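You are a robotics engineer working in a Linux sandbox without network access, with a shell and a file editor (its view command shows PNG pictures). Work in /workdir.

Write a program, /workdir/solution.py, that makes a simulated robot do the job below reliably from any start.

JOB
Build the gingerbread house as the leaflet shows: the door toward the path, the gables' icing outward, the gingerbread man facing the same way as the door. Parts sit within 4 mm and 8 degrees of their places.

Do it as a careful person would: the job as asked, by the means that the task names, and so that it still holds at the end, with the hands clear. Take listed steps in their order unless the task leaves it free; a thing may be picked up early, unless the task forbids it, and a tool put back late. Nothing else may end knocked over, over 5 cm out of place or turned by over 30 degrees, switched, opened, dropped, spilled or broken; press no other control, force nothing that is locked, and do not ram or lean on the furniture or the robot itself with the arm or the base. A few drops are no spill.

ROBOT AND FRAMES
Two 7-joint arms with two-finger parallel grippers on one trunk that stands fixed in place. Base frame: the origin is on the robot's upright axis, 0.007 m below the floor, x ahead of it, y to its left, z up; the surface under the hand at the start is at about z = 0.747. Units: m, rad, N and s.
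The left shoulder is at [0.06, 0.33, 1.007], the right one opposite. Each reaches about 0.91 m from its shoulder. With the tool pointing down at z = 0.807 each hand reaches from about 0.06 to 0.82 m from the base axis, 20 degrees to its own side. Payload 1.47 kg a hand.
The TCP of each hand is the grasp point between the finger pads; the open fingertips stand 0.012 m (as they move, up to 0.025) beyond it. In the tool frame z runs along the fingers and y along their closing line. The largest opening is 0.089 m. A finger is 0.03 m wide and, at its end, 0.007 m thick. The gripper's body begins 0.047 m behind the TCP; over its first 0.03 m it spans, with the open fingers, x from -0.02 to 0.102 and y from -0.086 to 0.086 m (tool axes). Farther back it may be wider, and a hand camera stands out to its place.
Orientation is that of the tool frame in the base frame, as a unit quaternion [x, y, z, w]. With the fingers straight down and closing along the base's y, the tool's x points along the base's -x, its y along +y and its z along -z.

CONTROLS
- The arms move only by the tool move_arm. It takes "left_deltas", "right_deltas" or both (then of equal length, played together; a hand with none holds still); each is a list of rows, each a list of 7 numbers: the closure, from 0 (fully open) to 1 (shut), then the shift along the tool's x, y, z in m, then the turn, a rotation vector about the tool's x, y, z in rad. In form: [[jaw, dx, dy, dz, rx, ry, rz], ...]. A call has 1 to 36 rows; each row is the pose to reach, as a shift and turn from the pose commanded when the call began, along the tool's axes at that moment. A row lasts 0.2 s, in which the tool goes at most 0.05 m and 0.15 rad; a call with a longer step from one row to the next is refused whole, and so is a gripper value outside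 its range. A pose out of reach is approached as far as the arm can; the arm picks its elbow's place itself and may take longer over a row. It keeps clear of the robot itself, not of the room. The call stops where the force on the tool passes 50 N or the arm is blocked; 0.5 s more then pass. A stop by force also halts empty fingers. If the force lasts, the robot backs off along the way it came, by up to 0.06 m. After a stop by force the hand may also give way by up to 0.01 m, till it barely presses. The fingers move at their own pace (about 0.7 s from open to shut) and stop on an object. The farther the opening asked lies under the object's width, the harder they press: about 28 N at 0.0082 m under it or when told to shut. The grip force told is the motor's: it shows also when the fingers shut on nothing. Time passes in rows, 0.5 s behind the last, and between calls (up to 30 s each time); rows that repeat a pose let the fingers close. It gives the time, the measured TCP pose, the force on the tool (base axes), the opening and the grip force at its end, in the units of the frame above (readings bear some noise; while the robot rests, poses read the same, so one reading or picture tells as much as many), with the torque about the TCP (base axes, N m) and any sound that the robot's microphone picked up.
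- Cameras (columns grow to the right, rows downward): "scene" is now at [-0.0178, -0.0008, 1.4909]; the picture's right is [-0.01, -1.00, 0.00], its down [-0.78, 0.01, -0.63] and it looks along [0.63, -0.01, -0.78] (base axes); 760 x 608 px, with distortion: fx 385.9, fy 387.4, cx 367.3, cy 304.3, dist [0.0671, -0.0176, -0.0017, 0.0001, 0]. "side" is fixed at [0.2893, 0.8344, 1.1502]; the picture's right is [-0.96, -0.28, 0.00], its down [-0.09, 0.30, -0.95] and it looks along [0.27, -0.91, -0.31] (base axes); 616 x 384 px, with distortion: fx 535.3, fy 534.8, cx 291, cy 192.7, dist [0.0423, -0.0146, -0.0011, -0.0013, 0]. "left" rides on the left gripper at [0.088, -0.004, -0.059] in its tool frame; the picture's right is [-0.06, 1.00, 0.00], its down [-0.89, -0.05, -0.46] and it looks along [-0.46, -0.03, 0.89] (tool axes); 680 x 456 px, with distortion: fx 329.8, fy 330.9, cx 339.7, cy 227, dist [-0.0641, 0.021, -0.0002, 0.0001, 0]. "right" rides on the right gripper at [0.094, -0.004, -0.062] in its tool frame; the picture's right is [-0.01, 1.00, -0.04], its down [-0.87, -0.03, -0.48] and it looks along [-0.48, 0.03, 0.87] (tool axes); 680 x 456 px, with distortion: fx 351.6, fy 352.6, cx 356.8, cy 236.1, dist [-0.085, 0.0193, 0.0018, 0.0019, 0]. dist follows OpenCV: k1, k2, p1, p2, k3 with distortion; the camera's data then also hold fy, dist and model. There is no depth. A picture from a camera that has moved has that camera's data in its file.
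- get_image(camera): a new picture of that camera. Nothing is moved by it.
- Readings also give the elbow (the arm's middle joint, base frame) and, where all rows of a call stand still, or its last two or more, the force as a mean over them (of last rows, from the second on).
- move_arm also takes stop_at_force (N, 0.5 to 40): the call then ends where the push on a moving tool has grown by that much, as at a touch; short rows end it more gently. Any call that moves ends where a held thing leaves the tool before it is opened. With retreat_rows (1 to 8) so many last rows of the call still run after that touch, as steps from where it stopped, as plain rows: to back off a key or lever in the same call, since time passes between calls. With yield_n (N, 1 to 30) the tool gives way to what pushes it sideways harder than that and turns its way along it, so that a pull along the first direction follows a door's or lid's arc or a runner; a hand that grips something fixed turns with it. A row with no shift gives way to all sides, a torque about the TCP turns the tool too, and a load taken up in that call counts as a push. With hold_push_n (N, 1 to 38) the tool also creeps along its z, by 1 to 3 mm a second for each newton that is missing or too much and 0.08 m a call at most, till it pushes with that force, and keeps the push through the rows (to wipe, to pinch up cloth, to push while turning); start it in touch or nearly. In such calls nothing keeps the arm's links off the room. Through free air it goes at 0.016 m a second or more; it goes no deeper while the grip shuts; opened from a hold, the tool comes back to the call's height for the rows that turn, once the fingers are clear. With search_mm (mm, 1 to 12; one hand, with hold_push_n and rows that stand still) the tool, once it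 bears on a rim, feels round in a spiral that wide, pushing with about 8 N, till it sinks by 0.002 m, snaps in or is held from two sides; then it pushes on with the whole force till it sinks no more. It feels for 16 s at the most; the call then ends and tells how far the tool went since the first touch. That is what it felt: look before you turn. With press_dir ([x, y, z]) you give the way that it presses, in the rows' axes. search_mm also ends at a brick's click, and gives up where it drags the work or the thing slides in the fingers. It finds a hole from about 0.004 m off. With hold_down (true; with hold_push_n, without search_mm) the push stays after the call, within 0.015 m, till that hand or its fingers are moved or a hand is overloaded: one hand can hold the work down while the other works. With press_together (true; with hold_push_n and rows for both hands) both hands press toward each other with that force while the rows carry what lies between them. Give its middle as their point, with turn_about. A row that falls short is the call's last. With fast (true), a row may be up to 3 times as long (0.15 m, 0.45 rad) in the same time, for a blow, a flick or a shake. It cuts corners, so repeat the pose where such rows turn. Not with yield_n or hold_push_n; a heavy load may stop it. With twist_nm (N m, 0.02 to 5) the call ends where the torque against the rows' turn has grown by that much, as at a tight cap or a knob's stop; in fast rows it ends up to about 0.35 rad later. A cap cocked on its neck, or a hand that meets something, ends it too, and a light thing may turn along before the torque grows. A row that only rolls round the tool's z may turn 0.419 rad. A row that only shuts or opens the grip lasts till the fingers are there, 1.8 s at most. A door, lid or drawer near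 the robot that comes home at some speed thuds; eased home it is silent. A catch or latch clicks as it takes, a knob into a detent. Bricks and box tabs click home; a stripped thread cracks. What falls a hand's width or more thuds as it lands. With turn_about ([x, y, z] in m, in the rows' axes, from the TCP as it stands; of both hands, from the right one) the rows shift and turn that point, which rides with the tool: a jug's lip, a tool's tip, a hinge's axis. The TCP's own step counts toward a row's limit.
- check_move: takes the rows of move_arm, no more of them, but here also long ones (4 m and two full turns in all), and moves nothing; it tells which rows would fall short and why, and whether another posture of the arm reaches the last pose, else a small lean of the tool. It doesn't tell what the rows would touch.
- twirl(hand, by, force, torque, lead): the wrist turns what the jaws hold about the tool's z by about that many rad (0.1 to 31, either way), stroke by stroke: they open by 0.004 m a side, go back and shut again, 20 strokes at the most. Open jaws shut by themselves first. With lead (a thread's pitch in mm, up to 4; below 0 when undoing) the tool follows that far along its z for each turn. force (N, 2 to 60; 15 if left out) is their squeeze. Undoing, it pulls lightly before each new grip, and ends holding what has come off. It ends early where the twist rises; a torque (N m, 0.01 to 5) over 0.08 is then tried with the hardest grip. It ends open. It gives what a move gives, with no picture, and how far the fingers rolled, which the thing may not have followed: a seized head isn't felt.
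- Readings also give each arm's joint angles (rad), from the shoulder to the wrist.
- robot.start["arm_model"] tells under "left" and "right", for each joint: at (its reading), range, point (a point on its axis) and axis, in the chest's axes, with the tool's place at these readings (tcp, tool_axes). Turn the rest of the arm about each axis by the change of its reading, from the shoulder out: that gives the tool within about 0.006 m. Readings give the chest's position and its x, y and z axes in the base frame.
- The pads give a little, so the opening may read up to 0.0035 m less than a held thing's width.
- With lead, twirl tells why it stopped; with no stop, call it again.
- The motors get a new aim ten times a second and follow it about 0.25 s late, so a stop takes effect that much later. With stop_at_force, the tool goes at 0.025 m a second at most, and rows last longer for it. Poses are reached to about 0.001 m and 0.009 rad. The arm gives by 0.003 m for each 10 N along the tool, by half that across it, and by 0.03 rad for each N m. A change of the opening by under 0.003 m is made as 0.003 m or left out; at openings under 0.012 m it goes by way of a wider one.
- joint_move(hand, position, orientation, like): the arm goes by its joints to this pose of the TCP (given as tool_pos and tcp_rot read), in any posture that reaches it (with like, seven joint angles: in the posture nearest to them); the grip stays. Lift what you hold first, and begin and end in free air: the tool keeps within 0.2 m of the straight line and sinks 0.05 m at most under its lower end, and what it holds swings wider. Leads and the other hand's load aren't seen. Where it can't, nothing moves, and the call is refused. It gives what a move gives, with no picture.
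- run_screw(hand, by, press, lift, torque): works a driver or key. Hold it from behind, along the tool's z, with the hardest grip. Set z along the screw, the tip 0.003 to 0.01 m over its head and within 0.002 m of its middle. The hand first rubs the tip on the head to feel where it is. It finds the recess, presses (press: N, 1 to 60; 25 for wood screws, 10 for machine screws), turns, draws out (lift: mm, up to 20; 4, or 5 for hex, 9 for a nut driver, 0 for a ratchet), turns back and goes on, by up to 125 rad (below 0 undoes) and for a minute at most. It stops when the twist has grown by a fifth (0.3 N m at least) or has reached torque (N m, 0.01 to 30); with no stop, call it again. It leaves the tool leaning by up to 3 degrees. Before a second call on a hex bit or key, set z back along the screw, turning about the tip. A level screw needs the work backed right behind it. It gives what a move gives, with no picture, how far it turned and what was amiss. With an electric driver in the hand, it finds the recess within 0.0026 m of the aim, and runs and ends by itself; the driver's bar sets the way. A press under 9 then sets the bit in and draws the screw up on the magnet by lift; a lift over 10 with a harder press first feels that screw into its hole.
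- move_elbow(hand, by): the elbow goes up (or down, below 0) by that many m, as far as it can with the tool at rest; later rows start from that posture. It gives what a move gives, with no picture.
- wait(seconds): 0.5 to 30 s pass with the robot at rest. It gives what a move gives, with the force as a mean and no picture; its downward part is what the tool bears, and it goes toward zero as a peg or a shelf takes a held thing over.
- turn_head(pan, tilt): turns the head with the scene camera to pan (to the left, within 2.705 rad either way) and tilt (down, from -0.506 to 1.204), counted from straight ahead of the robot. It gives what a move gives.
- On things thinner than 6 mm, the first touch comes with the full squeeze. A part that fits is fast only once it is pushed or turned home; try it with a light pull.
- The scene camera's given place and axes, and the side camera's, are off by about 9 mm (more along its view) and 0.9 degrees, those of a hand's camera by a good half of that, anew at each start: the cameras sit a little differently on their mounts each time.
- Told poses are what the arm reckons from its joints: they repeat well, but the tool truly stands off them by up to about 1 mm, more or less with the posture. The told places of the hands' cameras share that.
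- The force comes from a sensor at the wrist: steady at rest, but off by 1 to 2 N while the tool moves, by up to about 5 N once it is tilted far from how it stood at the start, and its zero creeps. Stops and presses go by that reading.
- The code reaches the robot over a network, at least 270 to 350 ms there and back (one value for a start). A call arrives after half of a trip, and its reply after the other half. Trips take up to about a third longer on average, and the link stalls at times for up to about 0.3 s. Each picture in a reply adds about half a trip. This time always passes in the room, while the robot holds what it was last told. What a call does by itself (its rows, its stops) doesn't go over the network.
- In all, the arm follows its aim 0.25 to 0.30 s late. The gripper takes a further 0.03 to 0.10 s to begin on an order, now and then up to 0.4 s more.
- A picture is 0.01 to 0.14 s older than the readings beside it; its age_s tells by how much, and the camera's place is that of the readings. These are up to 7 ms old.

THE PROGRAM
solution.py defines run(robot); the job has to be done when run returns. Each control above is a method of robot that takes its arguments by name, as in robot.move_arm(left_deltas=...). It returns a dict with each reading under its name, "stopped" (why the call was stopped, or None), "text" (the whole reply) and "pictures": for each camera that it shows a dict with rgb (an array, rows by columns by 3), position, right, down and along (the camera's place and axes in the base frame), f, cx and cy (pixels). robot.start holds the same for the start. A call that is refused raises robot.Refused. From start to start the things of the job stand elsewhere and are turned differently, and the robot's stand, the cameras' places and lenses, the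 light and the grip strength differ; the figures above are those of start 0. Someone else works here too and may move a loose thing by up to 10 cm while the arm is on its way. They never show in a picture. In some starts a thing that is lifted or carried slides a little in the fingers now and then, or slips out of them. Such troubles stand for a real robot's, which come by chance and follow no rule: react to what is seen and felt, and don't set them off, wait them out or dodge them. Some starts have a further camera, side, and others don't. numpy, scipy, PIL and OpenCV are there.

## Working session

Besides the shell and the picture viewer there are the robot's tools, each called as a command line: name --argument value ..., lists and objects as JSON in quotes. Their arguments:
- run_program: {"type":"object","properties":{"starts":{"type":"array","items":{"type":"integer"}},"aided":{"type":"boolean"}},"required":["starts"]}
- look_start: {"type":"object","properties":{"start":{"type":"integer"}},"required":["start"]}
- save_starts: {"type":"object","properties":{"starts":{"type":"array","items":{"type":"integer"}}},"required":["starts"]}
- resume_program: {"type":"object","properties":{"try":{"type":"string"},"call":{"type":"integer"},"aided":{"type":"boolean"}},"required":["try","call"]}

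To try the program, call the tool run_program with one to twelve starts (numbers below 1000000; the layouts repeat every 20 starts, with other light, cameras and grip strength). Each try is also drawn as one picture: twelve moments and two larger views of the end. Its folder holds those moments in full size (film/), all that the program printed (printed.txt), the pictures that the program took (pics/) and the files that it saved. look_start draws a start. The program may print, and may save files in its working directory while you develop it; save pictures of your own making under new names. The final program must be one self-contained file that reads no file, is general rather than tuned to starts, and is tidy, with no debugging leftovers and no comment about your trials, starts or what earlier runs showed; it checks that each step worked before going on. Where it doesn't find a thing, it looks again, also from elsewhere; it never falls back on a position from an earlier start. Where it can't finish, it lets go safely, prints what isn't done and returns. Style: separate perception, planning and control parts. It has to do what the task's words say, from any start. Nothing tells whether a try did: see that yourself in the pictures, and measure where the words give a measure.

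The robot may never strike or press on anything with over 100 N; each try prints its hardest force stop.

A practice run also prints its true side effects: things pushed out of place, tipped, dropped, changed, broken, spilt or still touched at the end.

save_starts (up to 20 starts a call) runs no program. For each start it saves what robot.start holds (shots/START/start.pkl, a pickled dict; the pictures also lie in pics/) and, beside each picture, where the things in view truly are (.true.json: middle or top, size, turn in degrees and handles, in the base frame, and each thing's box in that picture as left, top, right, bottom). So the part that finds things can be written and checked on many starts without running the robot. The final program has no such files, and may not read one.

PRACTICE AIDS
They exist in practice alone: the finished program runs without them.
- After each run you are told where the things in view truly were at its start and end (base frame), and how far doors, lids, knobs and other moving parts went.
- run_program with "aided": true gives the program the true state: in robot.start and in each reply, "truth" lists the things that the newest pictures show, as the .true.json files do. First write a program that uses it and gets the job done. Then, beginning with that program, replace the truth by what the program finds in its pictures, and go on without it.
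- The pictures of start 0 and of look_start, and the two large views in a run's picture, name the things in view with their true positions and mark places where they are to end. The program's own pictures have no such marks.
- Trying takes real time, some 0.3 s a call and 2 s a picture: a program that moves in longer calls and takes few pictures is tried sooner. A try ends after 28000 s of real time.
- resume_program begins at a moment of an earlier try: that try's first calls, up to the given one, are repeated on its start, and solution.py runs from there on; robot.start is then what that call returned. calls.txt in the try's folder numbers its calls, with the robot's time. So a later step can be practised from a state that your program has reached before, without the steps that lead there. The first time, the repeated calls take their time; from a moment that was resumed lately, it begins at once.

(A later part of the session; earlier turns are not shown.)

```bash
cd /workdir; cat src/30_paths.py src/35_grips.py
```

```text
# ======================================================================================
# Planning
# ======================================================================================

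SHOULDERS = {"left": np.array([0.06, 0.33, 1.007]), "right": np.array([0.06, -0.33, 1.007])}
UPPER_ARM, FOREARM, WRIST_OFFSET, TOOL_LENGTH = 0.2977, 0.3512, 0.076, 0.2468
HAND_DOWN = turn("y", 180)
IMPOSSIBLE = 1e3


def wrist_frame(side, positions, axes):
    """The two directions that the tool's roll is counted from, and the wrist as seen from the shoulder."""
    flange = positions - TOOL_LENGTH * axes - SHOULDERS[side]
    out = unit(flange - dot(flange, axes)[..., None] * axes)
    return out, np.cross(axes, out), flange - WRIST_OFFSET * out


def roll_of(side, poses):
    out, across, _ = wrist_frame(side, poses[..., :3, 3], poses[..., :3, 2])
    return np.arctan2(dot(poses[..., :3, 0], across), dot(poses[..., :3, 0], out))


def strain(side, poses):
    """How awkward tool poses are for an arm; IMPOSSIBLE or more where it cannot take them."""
    axes = poses[..., :3, 2]
    wrist = wrist_frame(side, poses[..., :3, 3], axes)[2]
    reach, roll = length(wrist), np.abs(roll_of(side, poses))
    corner = np.arccos(np.clip((FOREARM ** 2 + reach ** 2 - UPPER_ARM ** 2) / (2 * FOREARM * reach), -1, 1))
    pitch = corner + 0.22 - np.arcsin(wrist[..., 2] / reach)
    forearm = unit(wrist * (1, 1, 0)) * np.cos(pitch)[..., None] - UP * np.sin(pitch)[..., None]
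    bend = np.arccos(np.clip(dot(forearm, axes), -1, 1))
    across = -np.sign(SHOULDERS[side][1]) * (poses[..., 1, 3] - 0.15 * axes[..., 1])
    cost = (40 * np.maximum(0, reach - 0.59) + 30 * np.maximum(0, 0.25 - reach) + 3 * np.maximum(0, roll - 2.3)
            + 6 * np.maximum(0, 0.45 - bend) + 3 * np.maximum(0, bend - 1.9) + 2 * (1 + axes[..., 2])
            + 4 * np.maximum(0, across - 0.05))
    return cost + IMPOSSIBLE * ((reach > 0.638) | (reach < 0.17) | (roll > 2.85) | (axes[..., 2] > 0.15))


@cache
def gripper_points(opening, spacing=0.02):
    points = []
    for low, high in gripper_boxes(opening):
        counts = np.ceil((high - low) / spacing).astype(int) + 1
        cells = np.array(list(itertools.product(*map(range, counts))))
        outer = ((cells == 0) | (cells == counts - 1)).any(1)
        points.append(low + cells[outer] / (counts - 1) * (high - low))
    return np.concatenate(points)


def thinned(points, spacing):
    """About one of the points for each cell, the outermost where there is a choice."""
    points = points[np.argsort(-length(points - points.mean(0)))]
    return points[np.unique(np.floor(points / spacing), axis=0, return_index=True)[1]]


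class Relief:
    """The heights of all that stands on the table, widened by a margin."""
    CELL, CORNER, SIZE = 0.004, np.array([-0.1, -1.0]), (330, 500)

    def __init__(self, scene, margin, without=()):
        heights = np.full(self.SIZE, scene.table + scene.unseen, np.float32)
        points = scene.points(without)
        np.maximum.at(heights, self.cells(points), points[:, 2])
        size = 2 * int(round(margin / self.CELL)) + 1
        self.heights = cv2.dilate(heights, cv2.getStructuringElement(cv2.MORPH_ELLIPSE, (size, size)))

    def cells(self, points):
        index = np.clip(((points[..., :2] - self.CORNER) / self.CELL).astype(int), 0, np.array(self.SIZE) - 1)
        return index[..., 0], index[..., 1]

    def clearance(self, poses, points):
        """How far the points, carried by each of the poses, stay above it."""
        placed = points @ np.swapaxes(poses[..., :3, :3], -1, -2) + poses[..., None, :3, 3]
        return (placed[..., 2] - self.heights[self.cells(placed)]).min(-1)


def blended(side, start, end, positions, progress):
    """Tool poses at the positions, turning from start to end in a way that the wrist can follow."""
    axes = unit(start[:3, 2] + progress[:, None] * (end[:3, 2] - start[:3, 2]))
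    rolls = roll_of(side, start) + progress * (roll_of(side, end) - roll_of(side, start))
    out, across, _ = wrist_frame(side, positions, axes)
    sideways = out * np.cos(rolls)[:, None] + across * np.sin(rolls)[:, None]
    poses = np.tile(IDENTITY, (len(positions), 1, 1))
    poses[:, :3] = np.stack([sideways, np.cross(axes, sideways), axes, positions], -1)
    return poses


def in_steps(poses, step, turning=7.0):
    """The path through the poses, cut into rows of at most that length and turn."""
    poses = np.array(poses)
    sizes = [max(length(b[:3, 3] - a[:3, 3]) / step, angle_between(a, b) / turning) + 1e-6
             for a, b in zip(poses, poses[1:])]
    along = np.r_[0, np.cumsum(sizes)]
    bends = dot(*(unit(np.diff(poses[:, :3, 3], axis=0))[part] for part in (slice(1, None), slice(-1))))
    corners = [0, *along[1:-1][(bends < 0.85) & (np.minimum(sizes[1:], sizes[:-1]) > 0.01)], along[-1]]
    rows = []
    for first, last in zip(corners, corners[1:]):
        for mark in np.linspace(first, last, int(np.ceil(last - first)) + 1)[1:]:
            k = min(np.searchsorted(along, mark), len(sizes))
            a, b, share = poses[k - 1], poses[k], (mark - along[k - 1]) / sizes[k - 1]
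            swing = Rotation.from_matrix(a[:3, :3].T @ b[:3, :3]).as_rotvec()
            rows.append(pose(a[:3, :3] @ Rotation.from_rotvec(share * swing).as_matrix(),
                             a[:3, 3] + share * (b[:3, 3] - a[:3, 3])))
    return rows


def routes(side, scene, start, end, opening, load=None, without=()):
    """Paths between two tool poses, the best first; load is the held part's points in the tool frame.

    The hand follows the relief. A part is brittle, so it goes round things rather than over them.
    """
    bodies = [(gripper_points(opening), Relief(scene, 0.012, without), 0.02 if load is None else 0.012)]
    if load is not None:
        bodies.append((thinned(load, 0.008), Relief(scene, 0.007, without), 0.011))
    a, b = start[:3, 3], end[:3, 3]
    share = np.linspace(0, 1, 61)
    ways = [((a + b) / 2, (0, 1))]
    if length(a - b) > 0.05:
        spread = np.arange(-0.2, 0.21, 0.05) if load is not None else (-0.2, -0.1, 0, 0.1)
        turns = ((0, 1), (0.45, 1), (0, 0.55), (0.35, 0.65)) if angle_between(start, end) > 25 else ((0, 1),)
        ways += [((a + b) / 2 + (x, y, 0), span) for x in spread for y in spread for span in turns]
    found = []
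    for via, (first, last) in ways:
        positions = np.stack([np.interp(share, (0, 0.5, 1), column) for column in zip(a, via, b)], 1)
        poses = blended(side, start, end, positions, np.clip((share - first) / (last - first), 0, 1))
        lack = np.max([margin - relief.clearance(poses, points) for points, relief, margin in bodies], 0)
        heights = positions[:, 2] + (np.maximum(lack, 0) if load is None else lack)
        heights[[0, -1]] = np.maximum(heights[[0, -1]], (a[2], b[2]))
        swing = length(np.diff(poses[:, :3, 0], axis=0))
        steps = length(np.diff(positions[:, :2], axis=0)) + 0.07 * swing
        along = np.r_[0, np.cumsum(steps)]
        poses[:, 2, 3] = (heights[None] - 1.2 * np.abs(along[:, None] - along[None])).max(1)
        poses = np.concatenate([start[None], poses, end[None]])
        steps = length(np.diff(poses[:, :3, 3], axis=0)) + np.r_[0, 0.07 * swing, 0]
        fall = 0.0
        if load is not None:
            fall = (poses[1:, 2, :3] @ bodies[1][0].T).min(1) + poses[1:, 2, 3] - scene.table
        awkward = strain(side, poses[1:-1])
        found.append(((steps * (1 + fall / 0.02)).sum() + 0.2 * awkward.max(), len(found), poses))
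        if load is None and len(found) == 1 and awkward.max() < 2.5 and lack.max() < 0.06:
            yield found.pop()[2]
    for cost, _, poses in sorted(found, key=lambda route: route[:2]):
        if cost < 0.2 * IMPOSSIBLE:
            yield poses


def viewpoints(side, scene, now, mount, opening, target, slant, azimuth, distance, roll=None):
    """Tool poses, the best first, that show the target from about that side, clear of the fingers."""
    def direction(tilt, around):
        return heading(around) * np.sin(np.radians(tilt)) + UP * np.cos(np.radians(tilt))

    wanted = direction(slant, azimuth)
    sides = [wanted] + [direction(tilt, around) for tilt in (8, 20, 32, 44) for around in range(0, 360, 20)]
    cameras = []
    for away in sides:
        right = unit(np.cross((1, 0, 0), away))
        camera = pose(np.array([right, np.cross(-away, right), -away]).T, target + distance * away)
        cameras += [camera @ turn("z", spin) @ turn("x", -6) for spin in range(0, 360, 20)]
    cameras = np.array(cameras)
    poses = cameras @ inverse(mount)
    astray = np.arccos(np.clip(unit(cameras[:, :3, 3] - target) @ wanted, -1, 1))
    twist = np.abs(roll_of(side, poses) - (roll_of(side, now) if roll is None else roll))
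    costs = 6 * astray + (0.25 if roll is None else 2) * twist + strain(side, poses)
    relief, points = Relief(scene, 0.02), gripper_points(opening)
    for k in np.argsort(costs):
        if costs[k] < IMPOSSIBLE and relief.clearance(poses[k], points) > 0.025:
            yield poses[k]


def parking(side):
    outward = np.sign(SHOULDERS[side][1])
    return shift(0.30, 0.50 * outward, 1.07) @ turn("z", 110 * outward) @ HAND_DOWN



HOVER = 0.055  # how far the tool stands back from a grip, before and after it
LIFT = 0.017  # enough to leave a rack, groove or cup
REGRIP = 5.0


@dataclass(eq=False)
class Grip:
    """The tool's pose in the part's frame, the width between the pads, and the opening that frees it."""
    tool: np.ndarray
    width: float
    opening: float
    penalty: float


@dataclass(eq=False)
class Move:
    """A part is taken where it is and comes down along the entry; all are poses of the part."""
    part: Thing
    side: str
    grip: Grip
    origin: np.ndarray
    entry: list
    final: bool
    cost: float


def gaps(points, tool, opening):
    """How far the fingers, and the gripper's body, stay from the points."""
    boxes = gripper_boxes(opening)
    local = carried(inverse(tool), points)
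    local = local[((local > boxes.min((0, 1)) - 0.012) & (local < boxes.max((0, 1)) + 0.012)).all(1)]
    outside = np.maximum(np.maximum(boxes[:, :1] - local, local - boxes[:, 1:]), 0)
    distances = np.sqrt(dot(outside, outside).min(1, initial=1.0))
    return distances[:-3].min(), distances[-3:].min()


def floor_gaps(tool, opening, level):
    """How far the fingers, and the gripper's body, stay above the level."""
    heights = (gripper_boxes(opening) * tool[2, :3]).min(1).sum(1) + tool[2, 3] - level
    return heights[:-3].min(), heights[-3:].min()


def crowding(finger, body):
    if finger < 0.001 or body < 0.004:
        return IMPOSSIBLE
    return 1.5 * ramp(finger, 0.004, 0.001) + 2 * ramp(body, 0.012, 0.004)


@cache
def grips(shape):
    found, cell = [], 0.001
    for pinch in shape.pinches:
        patch = np.insert(filling(pinch.outline, cell), 1, 0, axis=1)
        opening = pinch.width + 2 * pinch.play
        for angle, offset in itertools.product(pinch.angles, pinch.offsets):
            frame = pose(position=patch.mean(0)) @ turn("y", angle) @ shift(x=offset)
            local = carried(inverse(frame), patch)
            local = local[np.abs(local[:, 0]) < 0.015]
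            local = local[np.argsort(local[:, 2])]
            for rank, area in enumerate(pinch.areas):
                covered = local[:round(area / cell ** 2)]
                if len(covered) < round(area / cell ** 2):
                    continue
                tool = pinch.frame @ frame @ shift(z=covered[-1, 2] + cell / 2 - fingertip(pinch.width))
                penalty = pinch.penalty + 0.5 * rank + 25 * abs(covered[:, 0].mean() + offset) + 5 * abs(offset)
                found += [Grip(way, pinch.width, opening, penalty) for way in (tool, tool @ turn("z", 180))
                          if min(gaps(shape.skin, way, opening)) > 0.002
                          and min(gaps(shape.skin, way, pinch.width + 0.003)) > 0.0004]
    return found


def strains(side, tools):
    return np.maximum(strain(side, tools), strain(side, tools @ shift(z=-HOVER)))


def holding_costs(scene, part, way):
    """For each arm: the cost of each grip along a way that ends where the part rests, turned in each same way."""
    options = grips(part.shape)
    tools = np.array(way)[:, None, None] @ np.array(part.shape.same)[:, None] @ np.array([g.tool for g in options])
    awkward = {side: np.maximum(strain(side, tools).max(0), strains(side, tools[-1])) for side in SHOULDERS}
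    points, middle = scene.points(without=[part]), carried(way[-1], part.shape.middle)
    distances = length(points - middle)
    points = np.concatenate([points[distances < 0.09], thinned(points[distances < 0.38], 0.008)])
    crowded = np.full(tools.shape[1:3], IMPOSSIBLE)
    for same, k in np.argwhere(np.minimum(*awkward.values()) < IMPOSSIBLE):
        grip, poses = options[k], tools[:, same, k]
        states = [(poses[-1], grip.opening), (poses[-1] @ shift(z=-HOVER), grip.opening),
                  *((tool, grip.width) for tool in poses)]
        cost = max(crowding(*floor_gaps(tool, opening, scene.table)) for tool, opening in states)
        for tool, opening in states:
            cost = cost if cost >= IMPOSSIBLE else max(cost, crowding(*gaps(points, tool, opening)))
        crowded[same, k] = cost
    return {side: awkward[side] + crowded for side in SHOULDERS}


def free_spots(scene, near, count=14):
    """Free level places among the fixtures, where there is sure to be table, and well off the house."""
    hull = cv2.convexHull(np.concatenate([thing.points[:, :2] for thing in scene.fixtures]).astype(np.float32))
    grid = np.array([(x, y, 0) for x in np.arange(0.25, 0.8, 0.015) for y in np.arange(-0.6, 0.6, 0.015)
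                     if cv2.pointPolygonTest(hull, (x, y), True) > 0.03])
    grid = grid[(np.abs(carried(inverse(scene.fixture(BASE).pose), grid)[:, :2]) > (0.17, 0.13)).any(1)]
    grid[:, 2] = scene.ground(grid)
    rooms = np.zeros(len(grid))
    for margin in (0.03, 0.04, 0.05, 0.065, 0.08):
        relief = Relief(scene, margin)
        level = scene.ground(grid[:, None] + np.insert(arc(margin - 0.01), 2, 0, axis=1)).min(1) > grid[:, 2] - 0.002
        rooms[level & (relief.heights[relief.cells(grid)] < grid[:, 2] + 0.002)] = margin
    spots = []
    for k in np.argsort(0.1 * length(grid - near) - rooms):
        if rooms[k] and len(spots) < count and all(length(grid[k] - spot) > 0.06 for spot in spots):
            spots.append(grid[k])
    return spots


def resting_costs(scene, part):
    """Poses in which the part can be set down for a while, and for each arm the cost of each grip in each."""
    shape, options = part.shape, grips(part.shape)
    rest = replace(scene, parts=[other for other in scene.parts if other is not part])
    spots, yaws = free_spots(rest, part.middle), [turn("z", yaw) for yaw in range(0, 360, 20)]
    around, under = Relief(rest, 0.02), Relief(rest, 0.004)
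    places, costs = [], {side: [] for side in SHOULDERS}
    for down in shape.stands:
        tipped = resting(shape, down)
        skin = carried(tipped, shape.skin)
        poses = np.array([pose(position=spot) @ yaw for spot in spots for yaw in yaws]).reshape(-1, 4, 4)
        feet = skin[skin[:, 2] < 0.001] @ poses[:, :3, :3].transpose(0, 2, 1) + poses[:, None, :3, 3]
        poses = poses[(around.clearance(poses, thinned(skin, 0.008)) > -0.002)
                      & (np.abs(scene.ground(feet) - feet[..., 2]).max(1) < 0.002)] @ tipped
        crowded = np.full((len(poses), len(options)), IMPOSSIBLE)
        for k, grip in enumerate(options):
            cost = crowding(*floor_gaps(tipped @ grip.tool, grip.width, 0.0))
            if cost < IMPOSSIBLE:
                clear = under.clearance(poses @ grip.tool, gripper_points(grip.opening)) > 0.0005
                crowded[clear, k] = cost
        free = np.nonzero(crowded < IMPOSSIBLE)
        tools = poses[free[0]] @ np.array([grip.tool for grip in options])[free[1]]
        for side in SHOULDERS:
            costs[side].append(crowded + 3 * length(poses[:, :3, 3] - part.middle)[:, None])
            costs[side][-1][free] += strains(side, tools)
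        places.append(poses)
    return np.concatenate(places), {side: np.concatenate(costs[side]) for side in SHOULDERS}


def lowered(place):
    return [shift(z=LIFT) @ place, place]


def entry_to(shape, base, place):
    """The way in to a place on the base. A wall has little room between the gables: it comes from the side, turned."""
    way, outward = lowered(place), np.sign(place[0, 3])
    if shape is SIDE_WALL:
        way = [shift(x=0.055 * outward) @ way[0] @ turn("z", 25), way[0] @ turn("z", 25), *way]
    if shape in (MAN, TREE):
        way = [shift(0.014 * outward, -0.022) @ way[0], *way]
    return [base.pose @ step for step in way]


def adapted(shape, place, base, house):
    """Gables go to the outer side of their grooves, a wall midway between them, and a roof panel over their lips."""
    if shape is ROOF_PANEL:
        return place @ shift(x=-0.0022)
    if shape in GABLES:
        return place @ shift(y=-0.0005)
    if shape is SIDE_WALL:
        middle = np.mean([carried(inverse(base.pose), part.middle)[1] for part in house[:len(GABLES)]])
        return shift(y=middle - RIDGE_Y) @ place
    return place


def trial_path(side, start, tools):
    """A plain path through the tool poses, to ask the arm about."""
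    share, path = np.linspace(0, 1, 9), [start]
    for tool in tools:
        above = shift(z=0.04) @ tool @ shift(z=-HOVER)
        path += [*blended(side, path[-1], above, np.linspace(path[-1][:3, 3], above[:3, 3], 9), share), tool, above]
    return path[1:]


def in_the_way(scene, part, entry, settled):
    """The parts, other than the settled ones, that this one would meet when lifted or along the entry."""
    ways = [lowered(part.pose), entry] if entry else [lowered(part.pose)]
    points = np.concatenate([carried(step, part.shape.skin) for way in ways for step in in_steps(way[::-1], 0.003)])
    return [other for other in scene.parts
            if other is not part and other not in settled and other.holds(points, 0.002).sum() > 3]


def moves(scene, part, entry):
    """Moves that bring the part nearer to the end of the entry, or without one to a free place; the best first."""
    shape, options = part.shape, grips(part.shape)
    penalties = np.array([grip.penalty for grip in options])
    taking = holding_costs(scene, part, lowered(part.pose))

    def move(side, k, way, final, cost):
        return Move(part, side, options[k], part.pose @ shape.same[taking[side][:, k].argmin()], way, final, cost)

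    found, onward = [], {}
    for side, giving in holding_costs(scene, part, entry).items() if entry else ():
        onward[side] = giving.min(0)
        totals = taking[side].min(0) + penalties + onward[side]
        found += [move(side, k, [step @ shape.same[giving[:, k].argmin()] for step in entry], True, totals[k])
                  for k in np.flatnonzero(totals < IMPOSSIBLE)]
    found.sort(key=cost_of)
    while found and found[0].cost < REGRIP + 1:
        yield found.pop(0)

    places, costs = resting_costs(scene, part)
    worth = REGRIP * (places[:, 2, 2] < 0.9)
    for _ in range(4 * bool(entry and len(places))):
        worth = REGRIP + np.min([(costs[side] + penalties + onward[side]).min(1) for side in SHOULDERS], 0)
        onward = {side: np.minimum(onward[side], (costs[side] + worth[:, None]).min(0)) for side in SHOULDERS}
    for side in SHOULDERS if len(places) else ():
        totals = taking[side].min(0) + penalties + costs[side] + worth[:, None]
        found += [move(side, k, lowered(places[place]), False, totals[place, k])
                  for place, k in enumerate(totals.argmin(1)) if totals[place, k] < IMPOSSIBLE]
    yield from sorted(found, key=cost_of)


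def cost_of(move):
    return move.cost


def next_moves(scene, step):
    """Moves toward filling the step's place, the best first. What is in the way is set aside before."""
    (shape, place), base, house = STEPS[step], scene.fixture(BASE), scene.house()
    entry = entry_to(shape, base, adapted(shape, place, base, house))
    parts = [part for part in scene.parts if part.shape is shape and part not in house]
    for _ in scene.parts:
        hindrances = [in_the_way(scene, part, entry, house[:step]) for part in parts]
        if not all(hindrances):
            parts = [part for part, others in zip(parts, hindrances) if not others]
            break
        parts, entry = min(hindrances, key=len), None
    return heapq.merge(*(moves(scene, part, entry) for part in parts), key=cost_of)


def ways_to_set_down(scene, part, side, grip):
    """Entries to free places for a part that is held by the grip, the best first."""
    places, costs = resting_costs(scene, part)
    costs = costs[side][:, grips(part.shape).index(grip)] + REGRIP * (places[:, 2, 2] < 0.9)
    return [lowered(places[k]) for k in np.argsort(costs) if costs[k] < IMPOSSIBLE]
```

```bash
cd /workdir; cat src/40_control.py src/50_survey.py src/60_job.py
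```

```text
# ======================================================================================
# Control
# ======================================================================================

FULL_OPENING = 0.089
SQUEEZE = 0.0055  # an opening so far under a part's width holds it without breaking it
MOST_ROWS = 36
PARKED_JOINTS = (-0.6, -0.5, 0.0, 2.2, 0.0, 1.4, -1.8)


class Trouble(Exception):
    """A step did not go as planned."""


class Arm:
    """One arm. Rows count from the commanded pose, which is tracked as aim; pose is the measured one."""

    def __init__(self, robot, side):
        self.robot, self.side = robot, side
        self.read(robot.start)
        self.aim = self.pose
        self.opening = FULL_OPENING
        self.holding = False

    def read(self, reply):
        rotation = Rotation.from_quat(reply[f"{self.side}_tcp_rot"]).as_matrix()
        self.pose = pose(rotation, reply[f"{self.side}_tool_pos"])
        self.width = reply[f"{self.side}_width"]
        self.squeeze = reply[f"{self.side}_gripper_force"]
        self.twist = abs(reply[f"{self.side}_joint angles"][2])

    def deltas(self, poses):
        jaw = np.clip(1 - self.opening / FULL_OPENING, 0, 1)
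        steps = inverse(self.aim) @ np.array(poses)
        turns = Rotation.from_matrix(steps[:, :3, :3]).as_rotvec()
        for before, this in zip(turns, turns[1:]):  # count on past half a turn
            this[:] = min(this, this - 2 * np.pi * unit(this), key=lambda option: length(option - before))
        return {f"{self.side}_deltas": np.c_[np.full(len(steps), jaw), steps[:, :3, 3], turns].tolist()}

    def can_follow(self, poses):
        rows = in_steps([self.aim, *poses], 0.05)
        rows = [rows[k] for k in np.unique(np.linspace(0, len(rows) - 1, MOST_ROWS).round().astype(int))]
        try:
            return "fall short" not in self.robot.check_move(**self.deltas(rows))["text"]
        except self.robot.Refused:
            return False

    def follow(self, poses, step=0.04, touch=None):
        """Moves through the poses and settles. With touch (N) it stops at such a push, and tells whether it did."""
        rows = in_steps([self.aim, *poses], step)
        rows += rows[-1:] * 2
        while rows:
            call = list(itertools.takewhile(lambda row: angle_between(row, self.aim) < 170, rows[:MOST_ROWS]))
            if self.send(call, touch):
                return True
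            rows = rows[len(call):]
        return False

    def send(self, rows, touch=None):
        try:
            reply = self.robot.move_arm(**self.deltas(rows), **({"stop_at_force": touch} if touch else {}))
        except self.robot.Refused as refusal:
            raise Trouble(f"a move was refused: {refusal}") from None
        self.read(reply)
        stopped, travel = reply["stopped"] or "", (rows[-1] - self.aim)[:3, 3]
        touched, error = "as much as was asked" in stopped, difference(self.pose, rows[-1], rows[-1][:3, 3])
        arrived = not stopped and "out of reach" not in reply["text"] and length(error[:3]) < 0.008
        if arrived:  # the joints stick a little, so one reading moves the aim only part of the way
            gains = np.repeat([min(0.3 + 5 * length(travel), 0.8), 0.2], 3)
            self.aim = about(rows[-1][:3, 3], screw(gains * error)) @ rows[-1]
        elif touched and angle_between(self.aim, rows[-1]) < 2:
            self.aim = pose(position=unit(travel) * dot((self.pose - self.aim)[:3, 3], unit(travel))) @ self.aim
        else:
            self.aim = self.pose
        if self.holding and ("left the tool" in stopped or self.squeeze < 2.5):
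            self.holding = False
            raise Trouble("the part slipped out of the fingers")
        if not (arrived or touched):
            raise Trouble(f"the {self.side} arm was held up")
        return touched

    def untwist(self):
        """Goes to its parking place by the joints, which undoes the twist that the upper arm gathers over time."""
        target = parking(self.side)
        try:
            self.read(self.robot.joint_move(hand=self.side, position=target[:3, 3].tolist(), like=list(PARKED_JOINTS),
                                            orientation=Rotation.from_matrix(target[:3, :3]).as_quat().tolist()))
        except self.robot.Refused as refusal:
            raise Trouble(f"a move was refused: {refusal}") from None
        self.aim = self.pose

    @property
    def parked(self):
        return length((self.pose - parking(self.side))[:3, 3]) < 0.02

    def unwind(self):
        """Turns the wrist away from the end of its range."""
        model = self.robot.start["arm_model"][self.side]
        wound = model["at"][6] * np.sign(np.dot(model["axis"][6], model["tool_axes"][2]))
        self.follow([self.aim @ turn("z", np.degrees(np.clip(wound, -1.8, 1.8) - wound))])

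    def open(self, opening):
        self.holding = False
        if abs(opening - self.opening) > 0.001:
            self.opening = opening
            self.send([self.aim] * 2)

    def close_on(self, width):
        """Grips, and tells whether something of that width is between the pads."""
        self.open(width - SQUEEZE)
        self.holding = self.squeeze > 4 and abs(self.width - width) < 0.004
        return self.holding


class Arms:
    """Both arms: one works while the other is parked."""

    def __init__(self, robot, scene):
        self.scene = scene
        self.both = {side: Arm(robot, side) for side in SHOULDERS}

    def take_turn(self, side):
        arm = self.both[side]
        self.park(self.other(side))
        if arm.twist > 1.2 and not arm.holding:
            self.park(arm)
        return arm

    def other(self, side):
        return next(arm for arm in self.both.values() if arm.side != side)

    def park(self, arm):
        try:
            if not arm.parked:
                self.go(arm, parking(arm.side))
        except Trouble:
            arm.follow([shift(z=max(0.0, (parking(arm.side) - arm.aim)[2, 3])) @ arm.aim])
        if arm.twist > 0.35 or not arm.parked:
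            arm.untwist()

    def go(self, arm, target, load=None):
        """Travels clear of all things. A load (points in the tool frame) goes gently; tells whether that touched."""
        for path in itertools.islice(routes(arm.side, self.scene, arm.aim, target, arm.opening, load), 4):
            if arm.can_follow(path[1:]):
                return arm.follow(path[1:]) if load is None else arm.follow(path[1:], 0.012, touch=3.5)
        raise Trouble(f"the {arm.side} arm found no way")


# ======================================================================================
# The job
# ======================================================================================

WORK_AREA = rectangle(0.5, 0.7, 0.65)
# Viewpoints round the base, as the wrist's roll, the slant, the side and the distance.
CALIBRATION_VIEWS = ((2.2, 35, -20, 0.30), (1.1, 12, -90, 0.26), (0, 12, 180, 0.32), (0, 35, 0, 0.30),
                     (-1.1, 38, 70, 0.27), (-2.2, 8, 0, 0.30))
# Viewpoints over a stretch of table, as the place along it, the slant and the side.
SCAN_VIEWS = ((-0.09, 30, -90), (-0.06, 10, 0), (-0.09, 35, 70), (0, 28, 180), (0.08, 35, -90), (0.06, 5, 0),
              (0.08, 35, 90), (0, 30, 0))


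class Surveyor:
    """Takes pictures and keeps the scene up to date."""

    def __init__(self, robot, scene, arms):
        self.robot, self.scene, self.arms = robot, scene, arms
        self.cameras = {name: Camera() for name in ("scene", *SHOULDERS)}
        self.mounts = {side: inverse(arm.pose) @ camera_pose(robot.start["pictures"][side])
                       for side, arm in arms.both.items()}

    def picture(self, arm):
        picture = self.robot.get_image(camera=arm.side)["pictures"][arm.side]
        arm.pose = camera_pose(picture) @ inverse(self.mounts[arm.side])
        return View(picture, self.cameras[arm.side], Thing(gripper(round(arm.width, 3), False), arm.pose))

    def head_picture(self, pan, tilt):
        self.robot.turn_head(pan=pan, tilt=tilt)
        return View(self.robot.get_image(camera="scene")["pictures"]["scene"], self.cameras["scene"])

    def face(self, arm, target, slant, azimuth, distance, roll=None):
        """Points a hand's camera at the target from about that side, and tells whether it could."""
        options = viewpoints(arm.side, self.scene, arm.aim, self.mounts[arm.side], arm.opening, target, slant,
                             azimuth, distance, roll)
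        for tool in itertools.islice(options, 6):
            with suppress(Trouble):
                self.arms.go(arm, tool)
                return True
        return False

    def look(self, arm, *viewpoint):
        """A list with the view from there, or an empty one."""
        return [self.picture(arm)] if self.face(arm, *viewpoint) else []

    def find_fixtures(self):
        """Finds the base, the boards and the leaflet, and corrects the hands' cameras on the base."""
        scene = self.scene
        for pan, tilt in ((0, 0.9), (0.35, 0.8), (-0.35, 0.8), (0, 1.1), (0, 0.65)):
            view, scene.fixtures = self.head_picture(pan, tilt), []
            for shape in (BASE, RACK_BOARD, ROOF_BOARD, LEAFLET):
                scene.fixtures += filter(None, [find_fixture(shape, [view], WORK_AREA, scene.table, scene.fixtures)])
            if scene.fixture(BASE) and self.calibrate():
                return
        raise Trouble("the house base was not found")

    def calibrate(self):
        base, views = self.scene.fixture(BASE), []
        for side, outward in (("right", -1), ("left", 1)):
            arm, home = self.arms.take_turn(side), bearing(SHOULDERS[side] - base.middle)
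            for roll, slant, azimuth, distance in CALIBRATION_VIEWS:
                views += self.look(arm, base.middle, slant, home + outward * azimuth, distance, -outward * roll)
        found = calibrated(base, views)
        if found:
            offset, self.scene.table = (found.middle - base.middle)[:2], found.pose[2, 3] - SLAB
            for thing in self.scene.fixtures:
                thing.pose = shift(*offset, self.scene.table - thing.points[:, 2].min()) @ thing.pose
            base.pose = found.pose
        return bool(found)

    def scan(self, frame, stretch):
        """Views of a stretch of table along the frame's y, and its corners. Parts that are gone are struck off."""
        scene, centre = self.scene, frame[:3, 3]
        arm = self.arms.take_turn(min(SHOULDERS, key=lambda side: length(SHOULDERS[side] - centre)))
        views = [view for place, slant, azimuth in SCAN_VIEWS for view in self.look(
            arm, carried(frame, (0, stretch * place, 0.03)), slant, bearing(frame[:3, 0]) + azimuth, 0.27)]
        for fixture in scene.fixtures:
            if fixture.shape is not LEAFLET and length(fixture.middle - centre) < 0.2:
                self.relocate(fixture, views)
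        for part in [part for part in scene.parts if length(part.middle - centre) < 0.2]:
            if self.confirm(part, views) is False:
                scene.parts.remove(part)
        return views, carried(frame, np.insert(rectangle(0.17, 0.16 + 0.07 * stretch), 2, 0, axis=1))[:, :2]

    def search(self, near=None):
        """Finds the missing parts: first near the given point, then on the boards, then all over the table."""
        scene = self.scene
        rounds = [[(board.pose, 1.0) for board in map(scene.fixture, (ROOF_BOARD, RACK_BOARD)) if board]]
        rounds += [[(shift(x, y, scene.table), 1.0)] for y in (0, 0.33, -0.33) for x in (0.62, 0.35)]
        if near is not None:
            rounds.sort(key=lambda frames: min((length((frame[:3, 3] - near)[:2]) for frame, _ in frames), default=0))
            rounds.insert(0, [(shift(*near[:2], scene.table), 0.3)])
        scene.unseen = 0.11
        for frames in rounds:
            scans = [self.scan(*frame) for frame in frames]
            for stage, scan in itertools.product(STAGES, scans):
                if scene.missing() and len(scan[0]) > 1:
                    find_parts(scene, *scan, *stage)
            if not scene.missing():
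                scene.unseen = 0.0
                return
        raise Trouble("not found: " + ", ".join(shape.name for shape in scene.missing()))

    def call_witness(self, arm, part):
        """Brings the other hand to where it sees a held part's side."""
        other = self.arms.other(arm.side)
        home, normal = bearing(SHOULDERS[other.side] - part.middle), bearing(arm.pose[:3, 1])
        off = (home - normal + 90) % 180 - 90
        self.scene.visitors = [Thing(gripper(round(arm.width, 3), True), arm.pose), part]
        self.face(other, part.middle, 58, home - off + np.clip(off, -45, 45), 0.3)
        self.scene.visitors = []

    def confirm(self, part, views):
        """Whether the part is about where it was thought to be, which corrects that; None if too little shows."""
        others = self.scene.things(without=[part])
        if visible_share(part, views, others) < 0.1:
            return None
        found = refitted(part, views, others)
        if found.score > DOUBTFUL:
            part.pose = found.pose
        return bool(found.score > DOUBTFUL)

    def confirm_base(self, views, others=()):
        """Whether the base is about where it was thought to be, which corrects that."""
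        scene = self.scene
        base = scene.fixture(BASE)
        found = fitted(base, views, [*scene.things(without=[base]), *others], STANDING, (8, 5, 3, 2))
        if found.score > DOUBTFUL:
            scene.move(base, found.pose)
        return found.score > DOUBTFUL

    def relocate(self, fixture, views):
        found = refitted_fixture(fixture, views, self.scene.things(without=[fixture]), self.scene.table)
        if found.score > DOUBTFUL:
            self.scene.move(fixture, found.pose)


# Shifts (along and across the part) to try, in turn, when it lands on a rim.
FEELING = ((0, 0), (1, 0), (-1, 0), (0, 1), (0, -1), (1, 1), (-1, -1), (1, -1), (-1, 1), (2, 0), (-2, 0), (0, 2),
           (0, -2))


class Builder:
    """Fills the places in the leaflet's order, one checked move at a time."""

    def __init__(self, robot):
        self.scene = Scene(table=0.745, unseen=0.17)
        self.arms = Arms(robot, self.scene)
        self.surveyor = Surveyor(robot, self.scene, self.arms)
        self.held = None  # the part in the fingers, with its pose in the tool frame

    def build(self):
        for arm in self.arms.both.values():
            arm.unwind()
            self.arms.park(arm)
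        self.surveyor.find_fixtures()
        self.surveyor.search()
        attempts = [0] * len(STEPS)
        while None in self.scene.house() or not self.inspect():
            step = self.scene.house().index(None)
            attempts[step] += 1
            if attempts[step] > 9:
                raise Trouble(f"the {STEPS[step][0].name} would not go in its place")
            self.advance(step)

    def advance(self, step):
        """Moves a part into the step's place, or to where it can be gripped better, or out of the way."""
        move = self.choose(step)
        arm = self.arms.both[move.side]
        try:
            self.take(arm, move)
            self.put(arm, move)
        except Trouble as trouble:
            print(f"{move.part.shape.name}: {trouble}")
            self.recover(arm, move)
        else:
            self.check(arm, move.part)

    def choose(self, step):
        """The best move that its arm can make."""
        refused = []
        for move in next_moves(self.scene, step):
            tools = [where @ move.grip.tool for where in (move.origin, move.entry[-1])]
            if len(refused) < 25 and not any(side == move.side and max(map(angle_between, tools, others)) < 20
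                                             for side, others in refused):
                arm = self.arms.take_turn(move.side)
                if arm.can_follow(trial_path(arm.side, arm.aim, tools)):
                    return move
                refused.append((move.side, tools))
        raise Trouble(f"the {STEPS[step][0].name} cannot be gripped where it is")

    def take(self, arm, move):
        part, grip = move.part, move.grip
        tool = inverse(part.pose) @ move.origin @ grip.tool
        arm.open(grip.opening)
        self.arms.go(arm, part.pose @ tool @ shift(z=-HOVER))
        for back in (0.038, 0.0):
            if not self.surveyor.confirm(part, [self.surveyor.picture(arm)]):
                raise Trouble("it is not where it was")
            ahead = part.pose @ tool @ shift(z=(inverse(part.pose @ tool) @ arm.aim)[2, 3])
            if arm.follow([ahead, part.pose @ tool @ shift(z=-back)], 0.008, touch=4):
                if length((arm.aim - part.pose @ tool)[:3, 3]) > 0.003:
                    raise Trouble("the fingers met something")
                arm.follow([shift(z=0.001) @ arm.aim])
        if not arm.close_on(grip.width):
            raise Trouble("the fingers missed it")
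        x, _, z = (inverse(arm.pose) @ part.pose @ tool)[:3, 3]
        self.scene.parts.remove(part)
        self.held = Thing(squeezed(part.shape, grip), shift(x, 0, z) @ inverse(grip.tool))
        arm.follow([shift(z=LIFT) @ arm.aim], 0.005)

    def tool_for(self, place):
        return place @ inverse(self.held.pose)

    def load(self, arm):
        return Thing(self.held.shape, arm.pose @ self.held.pose)

    def sight(self, arm, at_base):
        """Measures the held part, and the base with it. The other hand looks too, unless it is parked."""
        scene, surveyor, base = self.scene, self.surveyor, self.scene.fixture(BASE)
        own, *views = [surveyor.picture(hand) for hand in (arm, self.arms.other(arm.side)) if not hand.parked]
        part = self.load(arm)
        for view in views:
            view.visitor = Thing(gripper(round(arm.width, 3), True), arm.pose)
        if at_base and not surveyor.confirm_base([own], [part]):
            surveyor.relocate(base, [own, *views])
            raise Trouble("the base is not where it was")
        for view in views if at_base else ():
            anchor(view, base, [*scene.things(without=[base]), part])
        self.held.pose = inverse(arm.pose) @ fitted_in_hand(part, arm.pose, [own, *views], scene.things()).pose

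    def carry(self, arm, place):
        """Brings the held part to the place; if it touches something on the way, it has slid down."""
        for _ in range(4):
            if not self.arms.go(self.arms.take_turn(arm.side), self.tool_for(place), self.held.points):
                return
            arm.follow([shift(z=0.012) @ arm.aim], 0.005)
            self.surveyor.call_witness(arm, self.load(arm))
            self.sight(arm, False)
        raise Trouble("it keeps meeting something on its way")

    def put(self, arm, move):
        base, shape = self.scene.fixture(BASE), move.part.shape
        *way, seat = [inverse(base.pose) @ place for place in move.entry]
        self.carry(arm, shift(z=0.006) @ move.entry[0])
        if move.final and shape.slim:
            self.surveyor.call_witness(arm, self.load(arm))
        self.sight(arm, move.final)
        if not arm.can_follow([self.tool_for(place) for place in move.entry]):
            self.arms.take_turn(arm.side)
        for place in way:
            if arm.follow([self.tool_for(base.pose @ place)], 0.006, touch=4):
                raise Trouble("it met something on its way in")
            self.sight(arm, move.final)
        along, across = (0.0006, 0.0006) if shape is STICK else (0.002, 0.001)
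        for x, y in FEELING:
            aside = pose(position=(base.pose @ seat)[:3, :3] @ (x * along, y * across, 0) * (1, 1, 0))
            height = self.lower(arm, aside @ base.pose @ seat)
            if height < 0.0045 or not move.final:
                break
            arm.follow([shift(z=max(0.003, LIFT - height)) @ arm.aim], 0.004)
            self.sight(arm, True)
        else:
            raise Trouble("it does not go in")
        move.part.pose = base.pose @ seat
        self.scene.parts.append(move.part)
        self.release(arm, move.grip)

    def lower(self, arm, place):
        """Lowers the held part until it touches, and tells how high over the place it stays."""
        tool = self.tool_for(place)
        arm.follow([shift(z=max(0.0, (arm.aim - tool)[2, 3])) @ tool], 0.004)
        if not arm.follow([shift(z=-0.007) @ tool], 0.0012, touch=4):
            raise Trouble("nothing bears it")
        return (arm.pose - tool)[2, 3]

    def release(self, arm, grip):
        self.held = None
        arm.open(grip.opening)
        arm.follow([arm.aim @ shift(z=-HOVER)], 0.012)

    def recover(self, arm, move):
        """Ends with free fingers and with all parts found."""
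        if arm.holding:
            with suppress(Trouble):
                self.set_aside(arm, move)
        near = move.part.middle if self.held is None else self.load(arm).middle
        with suppress(Trouble):
            if arm.holding:
                arm.follow([shift(z=-0.2) @ arm.aim], 0.002, touch=3)
        with suppress(Trouble):
            self.release(arm, move.grip)
        self.surveyor.search(near)

    def set_aside(self, arm, move):
        """Backs out of the entry, and sets the held part down on a free place."""
        self.arms.take_turn(arm.side)
        distances = [apart(self.load(arm), Thing(move.part.shape, place)) for place in move.entry[:-1]]
        if min(distances) < 0.035:
            arm.follow([self.tool_for(place) for place in move.entry[np.argmin(distances)::-1]], 0.006, touch=8)
        move.part.pose = self.load(arm).pose
        for entry in ways_to_set_down(self.scene, move.part, arm.side, move.grip)[:4]:
            if arm.can_follow(trial_path(arm.side, arm.aim, [self.tool_for(entry[-1])])):
                return self.put(arm, replace(move, entry=entry, final=False))

    def check(self, arm, part):
        """Looks at a part that was just let go, and at its neighbours."""
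        scene, surveyor = self.scene, self.surveyor
        outward = part.middle - carried(scene.fixture(BASE).pose, (0, RIDGE_Y - 0.005, 0))
        views = [surveyor.picture(arm)]
        views += surveyor.look(self.arms.take_turn(arm.side), part.middle, 40, bearing(outward), 0.23)
        surveyor.confirm_base(views)
        doubted = [other for other in scene.parts
                   if length(other.middle - part.middle) < 0.12 and surveyor.confirm(other, views) is False]
        if not doubted and mistaken(part, views, scene.things(without=[part])):
            doubted = [part] + [other for other in scene.parts if {other.shape, part.shape} == set(GABLES)]
            scene.parts = [other for other in scene.parts if other not in doubted]
        if doubted:
            surveyor.search(doubted[0].middle)

    def inspect(self):
        """Looks at the house from all sides, and tells whether all parts are in their places."""
        self.surveyor.search(self.scene.fixture(BASE).middle)
        return None not in self.scene.house()

    def finish(self):
        for arm in self.arms.both.values():
            with suppress(Trouble):
                self.arms.park(arm)
        undone = [shape.name for (shape, _), part in zip(STEPS, self.scene.house()) if part is None]
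        print("Not in place: " + ", ".join(undone) if undone else "The gingerbread house is built.")


def run(robot):
    builder = Builder(robot)
    try:
        builder.build()
    except Trouble as trouble:
        print(f"Stopped: {trouble}.")
    builder.finish()
```

```bash
cd /workdir; cat dev/trace.py; cat dev/snap.py dev/ed.py; ls runs/025_start3 runs/025_start9 | head -60; sed -n 300,313p src/20_perception.py
```

```text
import pickle as _pk, time as _time, traceback as _tb
np.set_printoptions(precision=1,suppress=True,linewidth=200)
_LOG=[];_S=dict(t=0,n=0,truth=None,q={},b=None,wait=0);_PICS={};_SNAP=[]
def log(*a): _LOG.append('%d %.0f '%(_S['n'],_S['t'])+' '.join(' '.join(map(str,a)).split()))
def _q(side): return 'q%s'%np.array(_S['q'].get(side,[]))
class Recorder:
    def __init__(s,robot): s.r=robot;s.start=robot.start;s.Refused=robot.Refused;s.rec=[]
    def __getattr__(s,name):
        def f(**kw):
            _S['n']+=1;t=_time.time()
            try: rep=getattr(s.r,name)(**kw)
            except s.Refused as e: log('REFUSED',e);raise
            _S['wait']+=_time.time()-t
            s.rec.append((_S['n'],name,kw,{k:v for k,v in rep.items() if k not in('pictures',)}));_S['t']=rep.get('time',_S['t'])
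            if name=='joint_move': log('untwist',kw['hand'],_q(kw['hand']),'>',np.array(rep[kw['hand']+'_joint angles']))
            for side in SHOULDERS:
                if side+'_joint angles' in rep: _S['q'][side]=rep[side+'_joint angles']
            if name=='get_image':
                _S['truth']=rep.get('truth');p=rep['pictures'][kw['camera']]
                _PICS[_S['n']]=dict(p,cam=kw['camera'],rgb=cv2.imencode('.webp',p['rgb'],[cv2.IMWRITE_WEBP_QUALITY,101])[1] if 0 else cv2.imencode('.png',p['rgb'],[cv2.IMWRITE_PNG_COMPRESSION,1])[1])
            if name=='check_move' and 'fall short' in rep['text']:
                x=rep['text'];log('veto',x[:5],x[x.find('(')+1:].split(';')[0].replace('(1 is at the shoulder)',''),_q(x.split()[0]))
            if name!='check_move':
                snd=[l for l in rep['text'].split('\n') if 'sound' in l.lower() or 'heard' in l.lower()]
                if snd or (rep.get('stopped') and 'as much as' not in rep['stopped']) or 'out of reach' in rep['text']: log('!!',rep.get('stopped'),snd,'OOR' if 'out of reach' in rep['text'] else '')
            return rep
        return f
def _snap(kind,views=(),**extra):
    sc=_S['b'].scene
    _SNAP.append(dict(kind=kind,n=_S['n'],table=sc.table,unseen=sc.unseen,fixtures=[(t.shape.name,t.pose) for t in sc.fixtures],parts=[(t.shape.name,t.pose) for t in sc.parts],
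        views=[(v.n,v.told,v.visitor.pose if v.visitor else None) for v in views],truth=_S['truth'],**extra))
def _vs(thing):
    c=[t for t in _S['truth'] or [] if t['name'].split()[-1]==thing.shape.name.split()[-1]]
    if not c: return 'tilt %.1f'%np.degrees(np.arccos(min(1,thing.pose[2,2])))
    t=min(c,key=lambda t:length(t['centre']-thing.middle))
    return 'T-me %s tilt %d/%.1f'%(((t['centre']-thing.middle)@thing.pose[:3,:3]*1e3),t.get('tilt',0),np.degrees(np.arccos(min(1,thing.pose[2,2]))))
def _d(a,b,c,R):
    d=difference(a,b,c);return '%s%s'%(d[:3]@R*1e3,np.degrees(d[3:]@R))
def _wrap(cls,name):
    def deco(g):
        f=getattr(cls,name) if cls else globals()[name]
        def h(*a,**k): return g(f,*a,**k)
        setattr(cls,name,h) if cls else globals().__setitem__(name,h)
    return deco
@_wrap(Builder,'build')
def _(f,s): _S['b']=s;return f(s)
@_wrap(View,'__init__')
def _(f,s,p,c,hand=None):
    f(s,p,c,hand);s.n=_S['n']
    if hand: _PICS[s.n].update(tool=hand.pose,width=_S['b'].arms.both[_PICS[s.n]['cam']].width)
@_wrap(Builder,'choose')
def _(f,s,step,*a):
    log('=====',step,STEPS[step][0].name);_snap('plan',step=step);t=_time.time();m=f(s,step,*a);T=m.origin@m.grip.tool;U=m.entry[-1]@m.grip.tool
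    log('plan',m.side,m.part.shape.name,'w%.0f pen%.1f cost %.1f tilt %.0f>%.0f'%(m.grip.width*1e3,m.grip.penalty,m.cost,np.degrees(np.arccos(-T[2,2].clip(-1,1))),np.degrees(np.arccos(-U[2,2].clip(-1,1)))),'from',m.part.middle*1e3,'' if m.final else 'REGRIP %s'%(m.entry[-1][:3,3]*1e3),'%.0fs'%(_time.time()-t),_q(m.side));return m
@_wrap(None,'refitted')
def _(f,th,views,others):
    _snap('refit',views,name=th.shape.name,pose=th.pose);r=f(th,views,others);log('refit',th.shape.name,len(views),'%.2f'%r.score,_d(r.pose,th.pose,th.middle,th.pose[:3,:3]),_vs(r));return r
@_wrap(None,'refitted_fixture')
def _(f,th,views,*a):
    r=f(th,views,*a);log('fixture',th.shape.name,len(views),'%.2f'%r.score,_d(r.pose,th.pose,th.middle,th.pose[:3,:3]));return r
@_wrap(None,'fitted_in_hand')
def _(f,th,tool,views,others):
    _snap('hand',views,name=th.shape.name,pose=th.pose,tool=tool,edges=th.shape.edges);r=f(th,tool,views,others);log('hand',len(views),'%.2f'%r.score,_d(r.pose,th.pose,th.middle,th.pose[:3,:3]),_vs(r));return r
@_wrap(None,'mistaken')
def _(f,th,views,others):
    r=f(th,views,others)
    if len(th.shape.icing): log('icing',r,'%.1f'%icing_evidence(th,views,others),[round(float(w.score),1) for s in (GABLES if th.shape in GABLES else [th.shape]) for w in decorations(th,s,views,others)])
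    return r
@_wrap(Surveyor,'confirm_base')
def _(f,s,views,o=()):
    b=s.scene.fixture(BASE);P=b.pose;_snap('base',views);r=f(s,views,o);log('base',r,'%.2f'%support(b,views,[*s.scene.things(without=[b]),*o]),_d(b.pose,P,b.middle,P[:3,:3]));return r
@_wrap(Builder,'lower')
def _(f,s,arm,place):
    r=f(s,arm,place);log('lower %.1f'%(r*1e3),'err',_d(arm.pose@s.held.pose,place,place[:3,3],place[:3,:3]),_q(arm.side));return r
@_wrap(Arm,'close_on')
def _(f,s,w):
    r=f(s,w);log('close',r,s.width,s.squeeze);return r
@_wrap(Arms,'go')
def _(f,s,arm,target,load=None):
    r=f(s,arm,target,load)
    if load is not None: log('carry','TOUCHED' if r else 'ok',arm.pose[:3,3]*1e3)
    return r
@_wrap(Surveyor,'scan')
def _(f,s,frame,*a):
    old=list(s.scene.parts);r=f(s,frame,*a);_snap('scan',r[0],corners=r[1])
    log('scan',frame[:3,3]*1e3,len(r[0]),'lost',[p.shape.name for p in old if p not in s.scene.parts]);return r
@_wrap(None,'find_parts')
def _(f,scene,views,corners,*a):
    old=list(scene.parts);t=_time.time();f(scene,views,corners,*a);log('stage',a,'%.0fs'%(_time.time()-t))
    for p in scene.parts:
        if p not in old: log('found',p.shape.name,p.middle*1e3,'up',p.pose[2,:3].round(2).tolist(),'%.2f %.2f'%(support(p,views,scene.things(without=[p])),p.score))
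@_wrap(None,'anchor')
def _(f,view,base,others):
    P=view.told;f(view,base,others);log('anchor',_d(view.told,P,base.middle,base.pose[:3,:3]),'slant %.0f'%np.degrees(np.arccos(-view.pose[2,2])))
@_wrap(Trouble,'__init__')
def _(f,s,*a): log('TROUBLE',*a);return f(s,*a)
@_wrap(Builder,'finish')
def _(f,s):
    b=s.scene.fixture(BASE)
    log('final',[(sh.name[:4],((p.middle-carried(b.pose@pl,sh.middle))@b.pose[:3,:3]*1e3).round(1).tolist()) for (sh,pl),p in zip(STEPS,s.scene.house()) if p])
    return f(s)
_run=run
def run(robot):
    r=Recorder(robot);t=_time.time()
    try: _run(r)
    except Exception: _LOG.append(_tb.format_exc());print(_tb.format_exc()[-600:])
    finally:
        log('END real %.0f waiting %.0f pics %d'%(_time.time()-t,_S['wait'],len(_PICS)));open('log.txt','w').write('\n'.join(_LOG)+'\n');sv=_S['b'].surveyor
        _pk.dump(dict(rec=r.rec,snaps=_SNAP,cams={k:(c.correction,c.white) for k,c in sv.cameras.items()},mounts=sv.mounts),open('rec.pkl','wb'))
        ks=list(_PICS)
        for i in range(0,len(ks),50): _pk.dump({k:_PICS[k] for k in ks[i:i+50]},open('pics%d.pkl'%(i//50),'wb'))
from data import *
NAMED={s.name:s for s in SH.values()}
class Run:
    def __init__(s,name):
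        s.dir=glob.glob(f'/workdir/runs/{name}')[0];s.__dict__.update(pickle.load(open(s.dir+'/rec.pkl','rb')));s.pics={}
        for f in glob.glob(s.dir+'/pics*.pkl'): s.pics.update(pickle.load(open(f,'rb')))
        s.cameras={k:Camera(*v) for k,v in s.cams.items()}
    def rgb(s,n): return cv2.imdecode(s.pics[n]['rgb'],1)
    def view(s,n,told=None,visitor=None):
        p=s.pics[n];v=View(dict(p,rgb=s.rgb(n)),s.cameras[p['cam']],Thing(gripper(round(p['width'],3),False),p['tool']) if 'tool' in p else None);v.n=n
        if told is not None: v.told=told
        if visitor is not None: v.visitor=Thing(gripper(.008,True),visitor)
        return v
    def find(s,kind,n,name=None): return next(x for x in s.snaps if x['kind']==kind and x['n']==n and name in(None,x.get('name')))
    def get(s,kind,n=None,name=None):
        x=kind if isinstance(kind,dict) else s.find(kind,n,name)
        sc=Scene(x['table'],[Thing(NAMED[k],P) for k,P in x['fixtures']],[Thing(NAMED[k],P) for k,P in x['parts']],unseen=x['unseen'])
        return sc,[s.view(*v) for v in x['views']],x
    def sheet(s,ns,out='/tmp/a.png',cols=2):
        save(out,[s.rgb(n) for n in ns],cols)
def sub(f,*pairs):
    f='/workdir/'+f;s=open(f).read()
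    for a,b in zip(pairs[::2],pairs[1::2]):
        assert s.count(a)==1,(f,s.count(a),a[:70])
        s=s.replace(a,b)
    open(f,'w').write(s)
def between(f,start,end,new):
    f='/workdir/'+f;s=open(f).read();assert s.count(start)==1,(s.count(start),start)
    i=s.index(start);j=s.index(end,i+1) if end else len(s)
    open(f,'w').write(s[:i]+new+s[j:])
runs/025_start3:
calls.txt
film
film.png
log.txt
pics
pics0.pkl
pics1.pkl
pics2.pkl
pics3.pkl
pics4.pkl
printed.txt
rec.pkl
solution.py

runs/025_start9:
calls.txt
film
film.png
log.txt
pics
pics0.pkl
pics1.pkl
pics2.pkl
pics3.pkl
printed.txt
rec.pkl
solution.py
                plane = np.array([[0, cell, low[0]], [cell, 0, low[1]], [0, 0, low[2] + k * cell], [0, 0, 1]])
                mapping = view.lens @ inverse(view.pose)[:3] @ plane
                ahead = mapping[2, 0] * np.arange(self.size[1]) + mapping[2, 1] * np.arange(self.size[0])[:, None]
                total += cv2.warpPerspective(layers, mapping, total.shape[1::-1], flags=cv2.WARP_INVERSE_MAP) \
                    * (ahead + mapping[2, 2] > 0.03)[..., None]
        means = totals[..., :-1] / (totals[..., -1:] + 0.5)
        self.values = np.ascontiguousarray(means.reshape(len(totals), -1, 11).transpose(0, 2, 1))

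    def layers(self, view, spread, known):
        """For each pixel: a quadratic form that is large for directions along its edge, the colours, and 1."""
        xx, xy, yy, brightness = np.moveaxis(view.slopes, -1, 0)
        energy = np.hypot(xx - yy, 2 * xy) + 1e-6
        cosine, sine = (yy - xx) / energy, -2 * xy / energy
        rows, columns = np.indices(energy.shape, np.float32)
```

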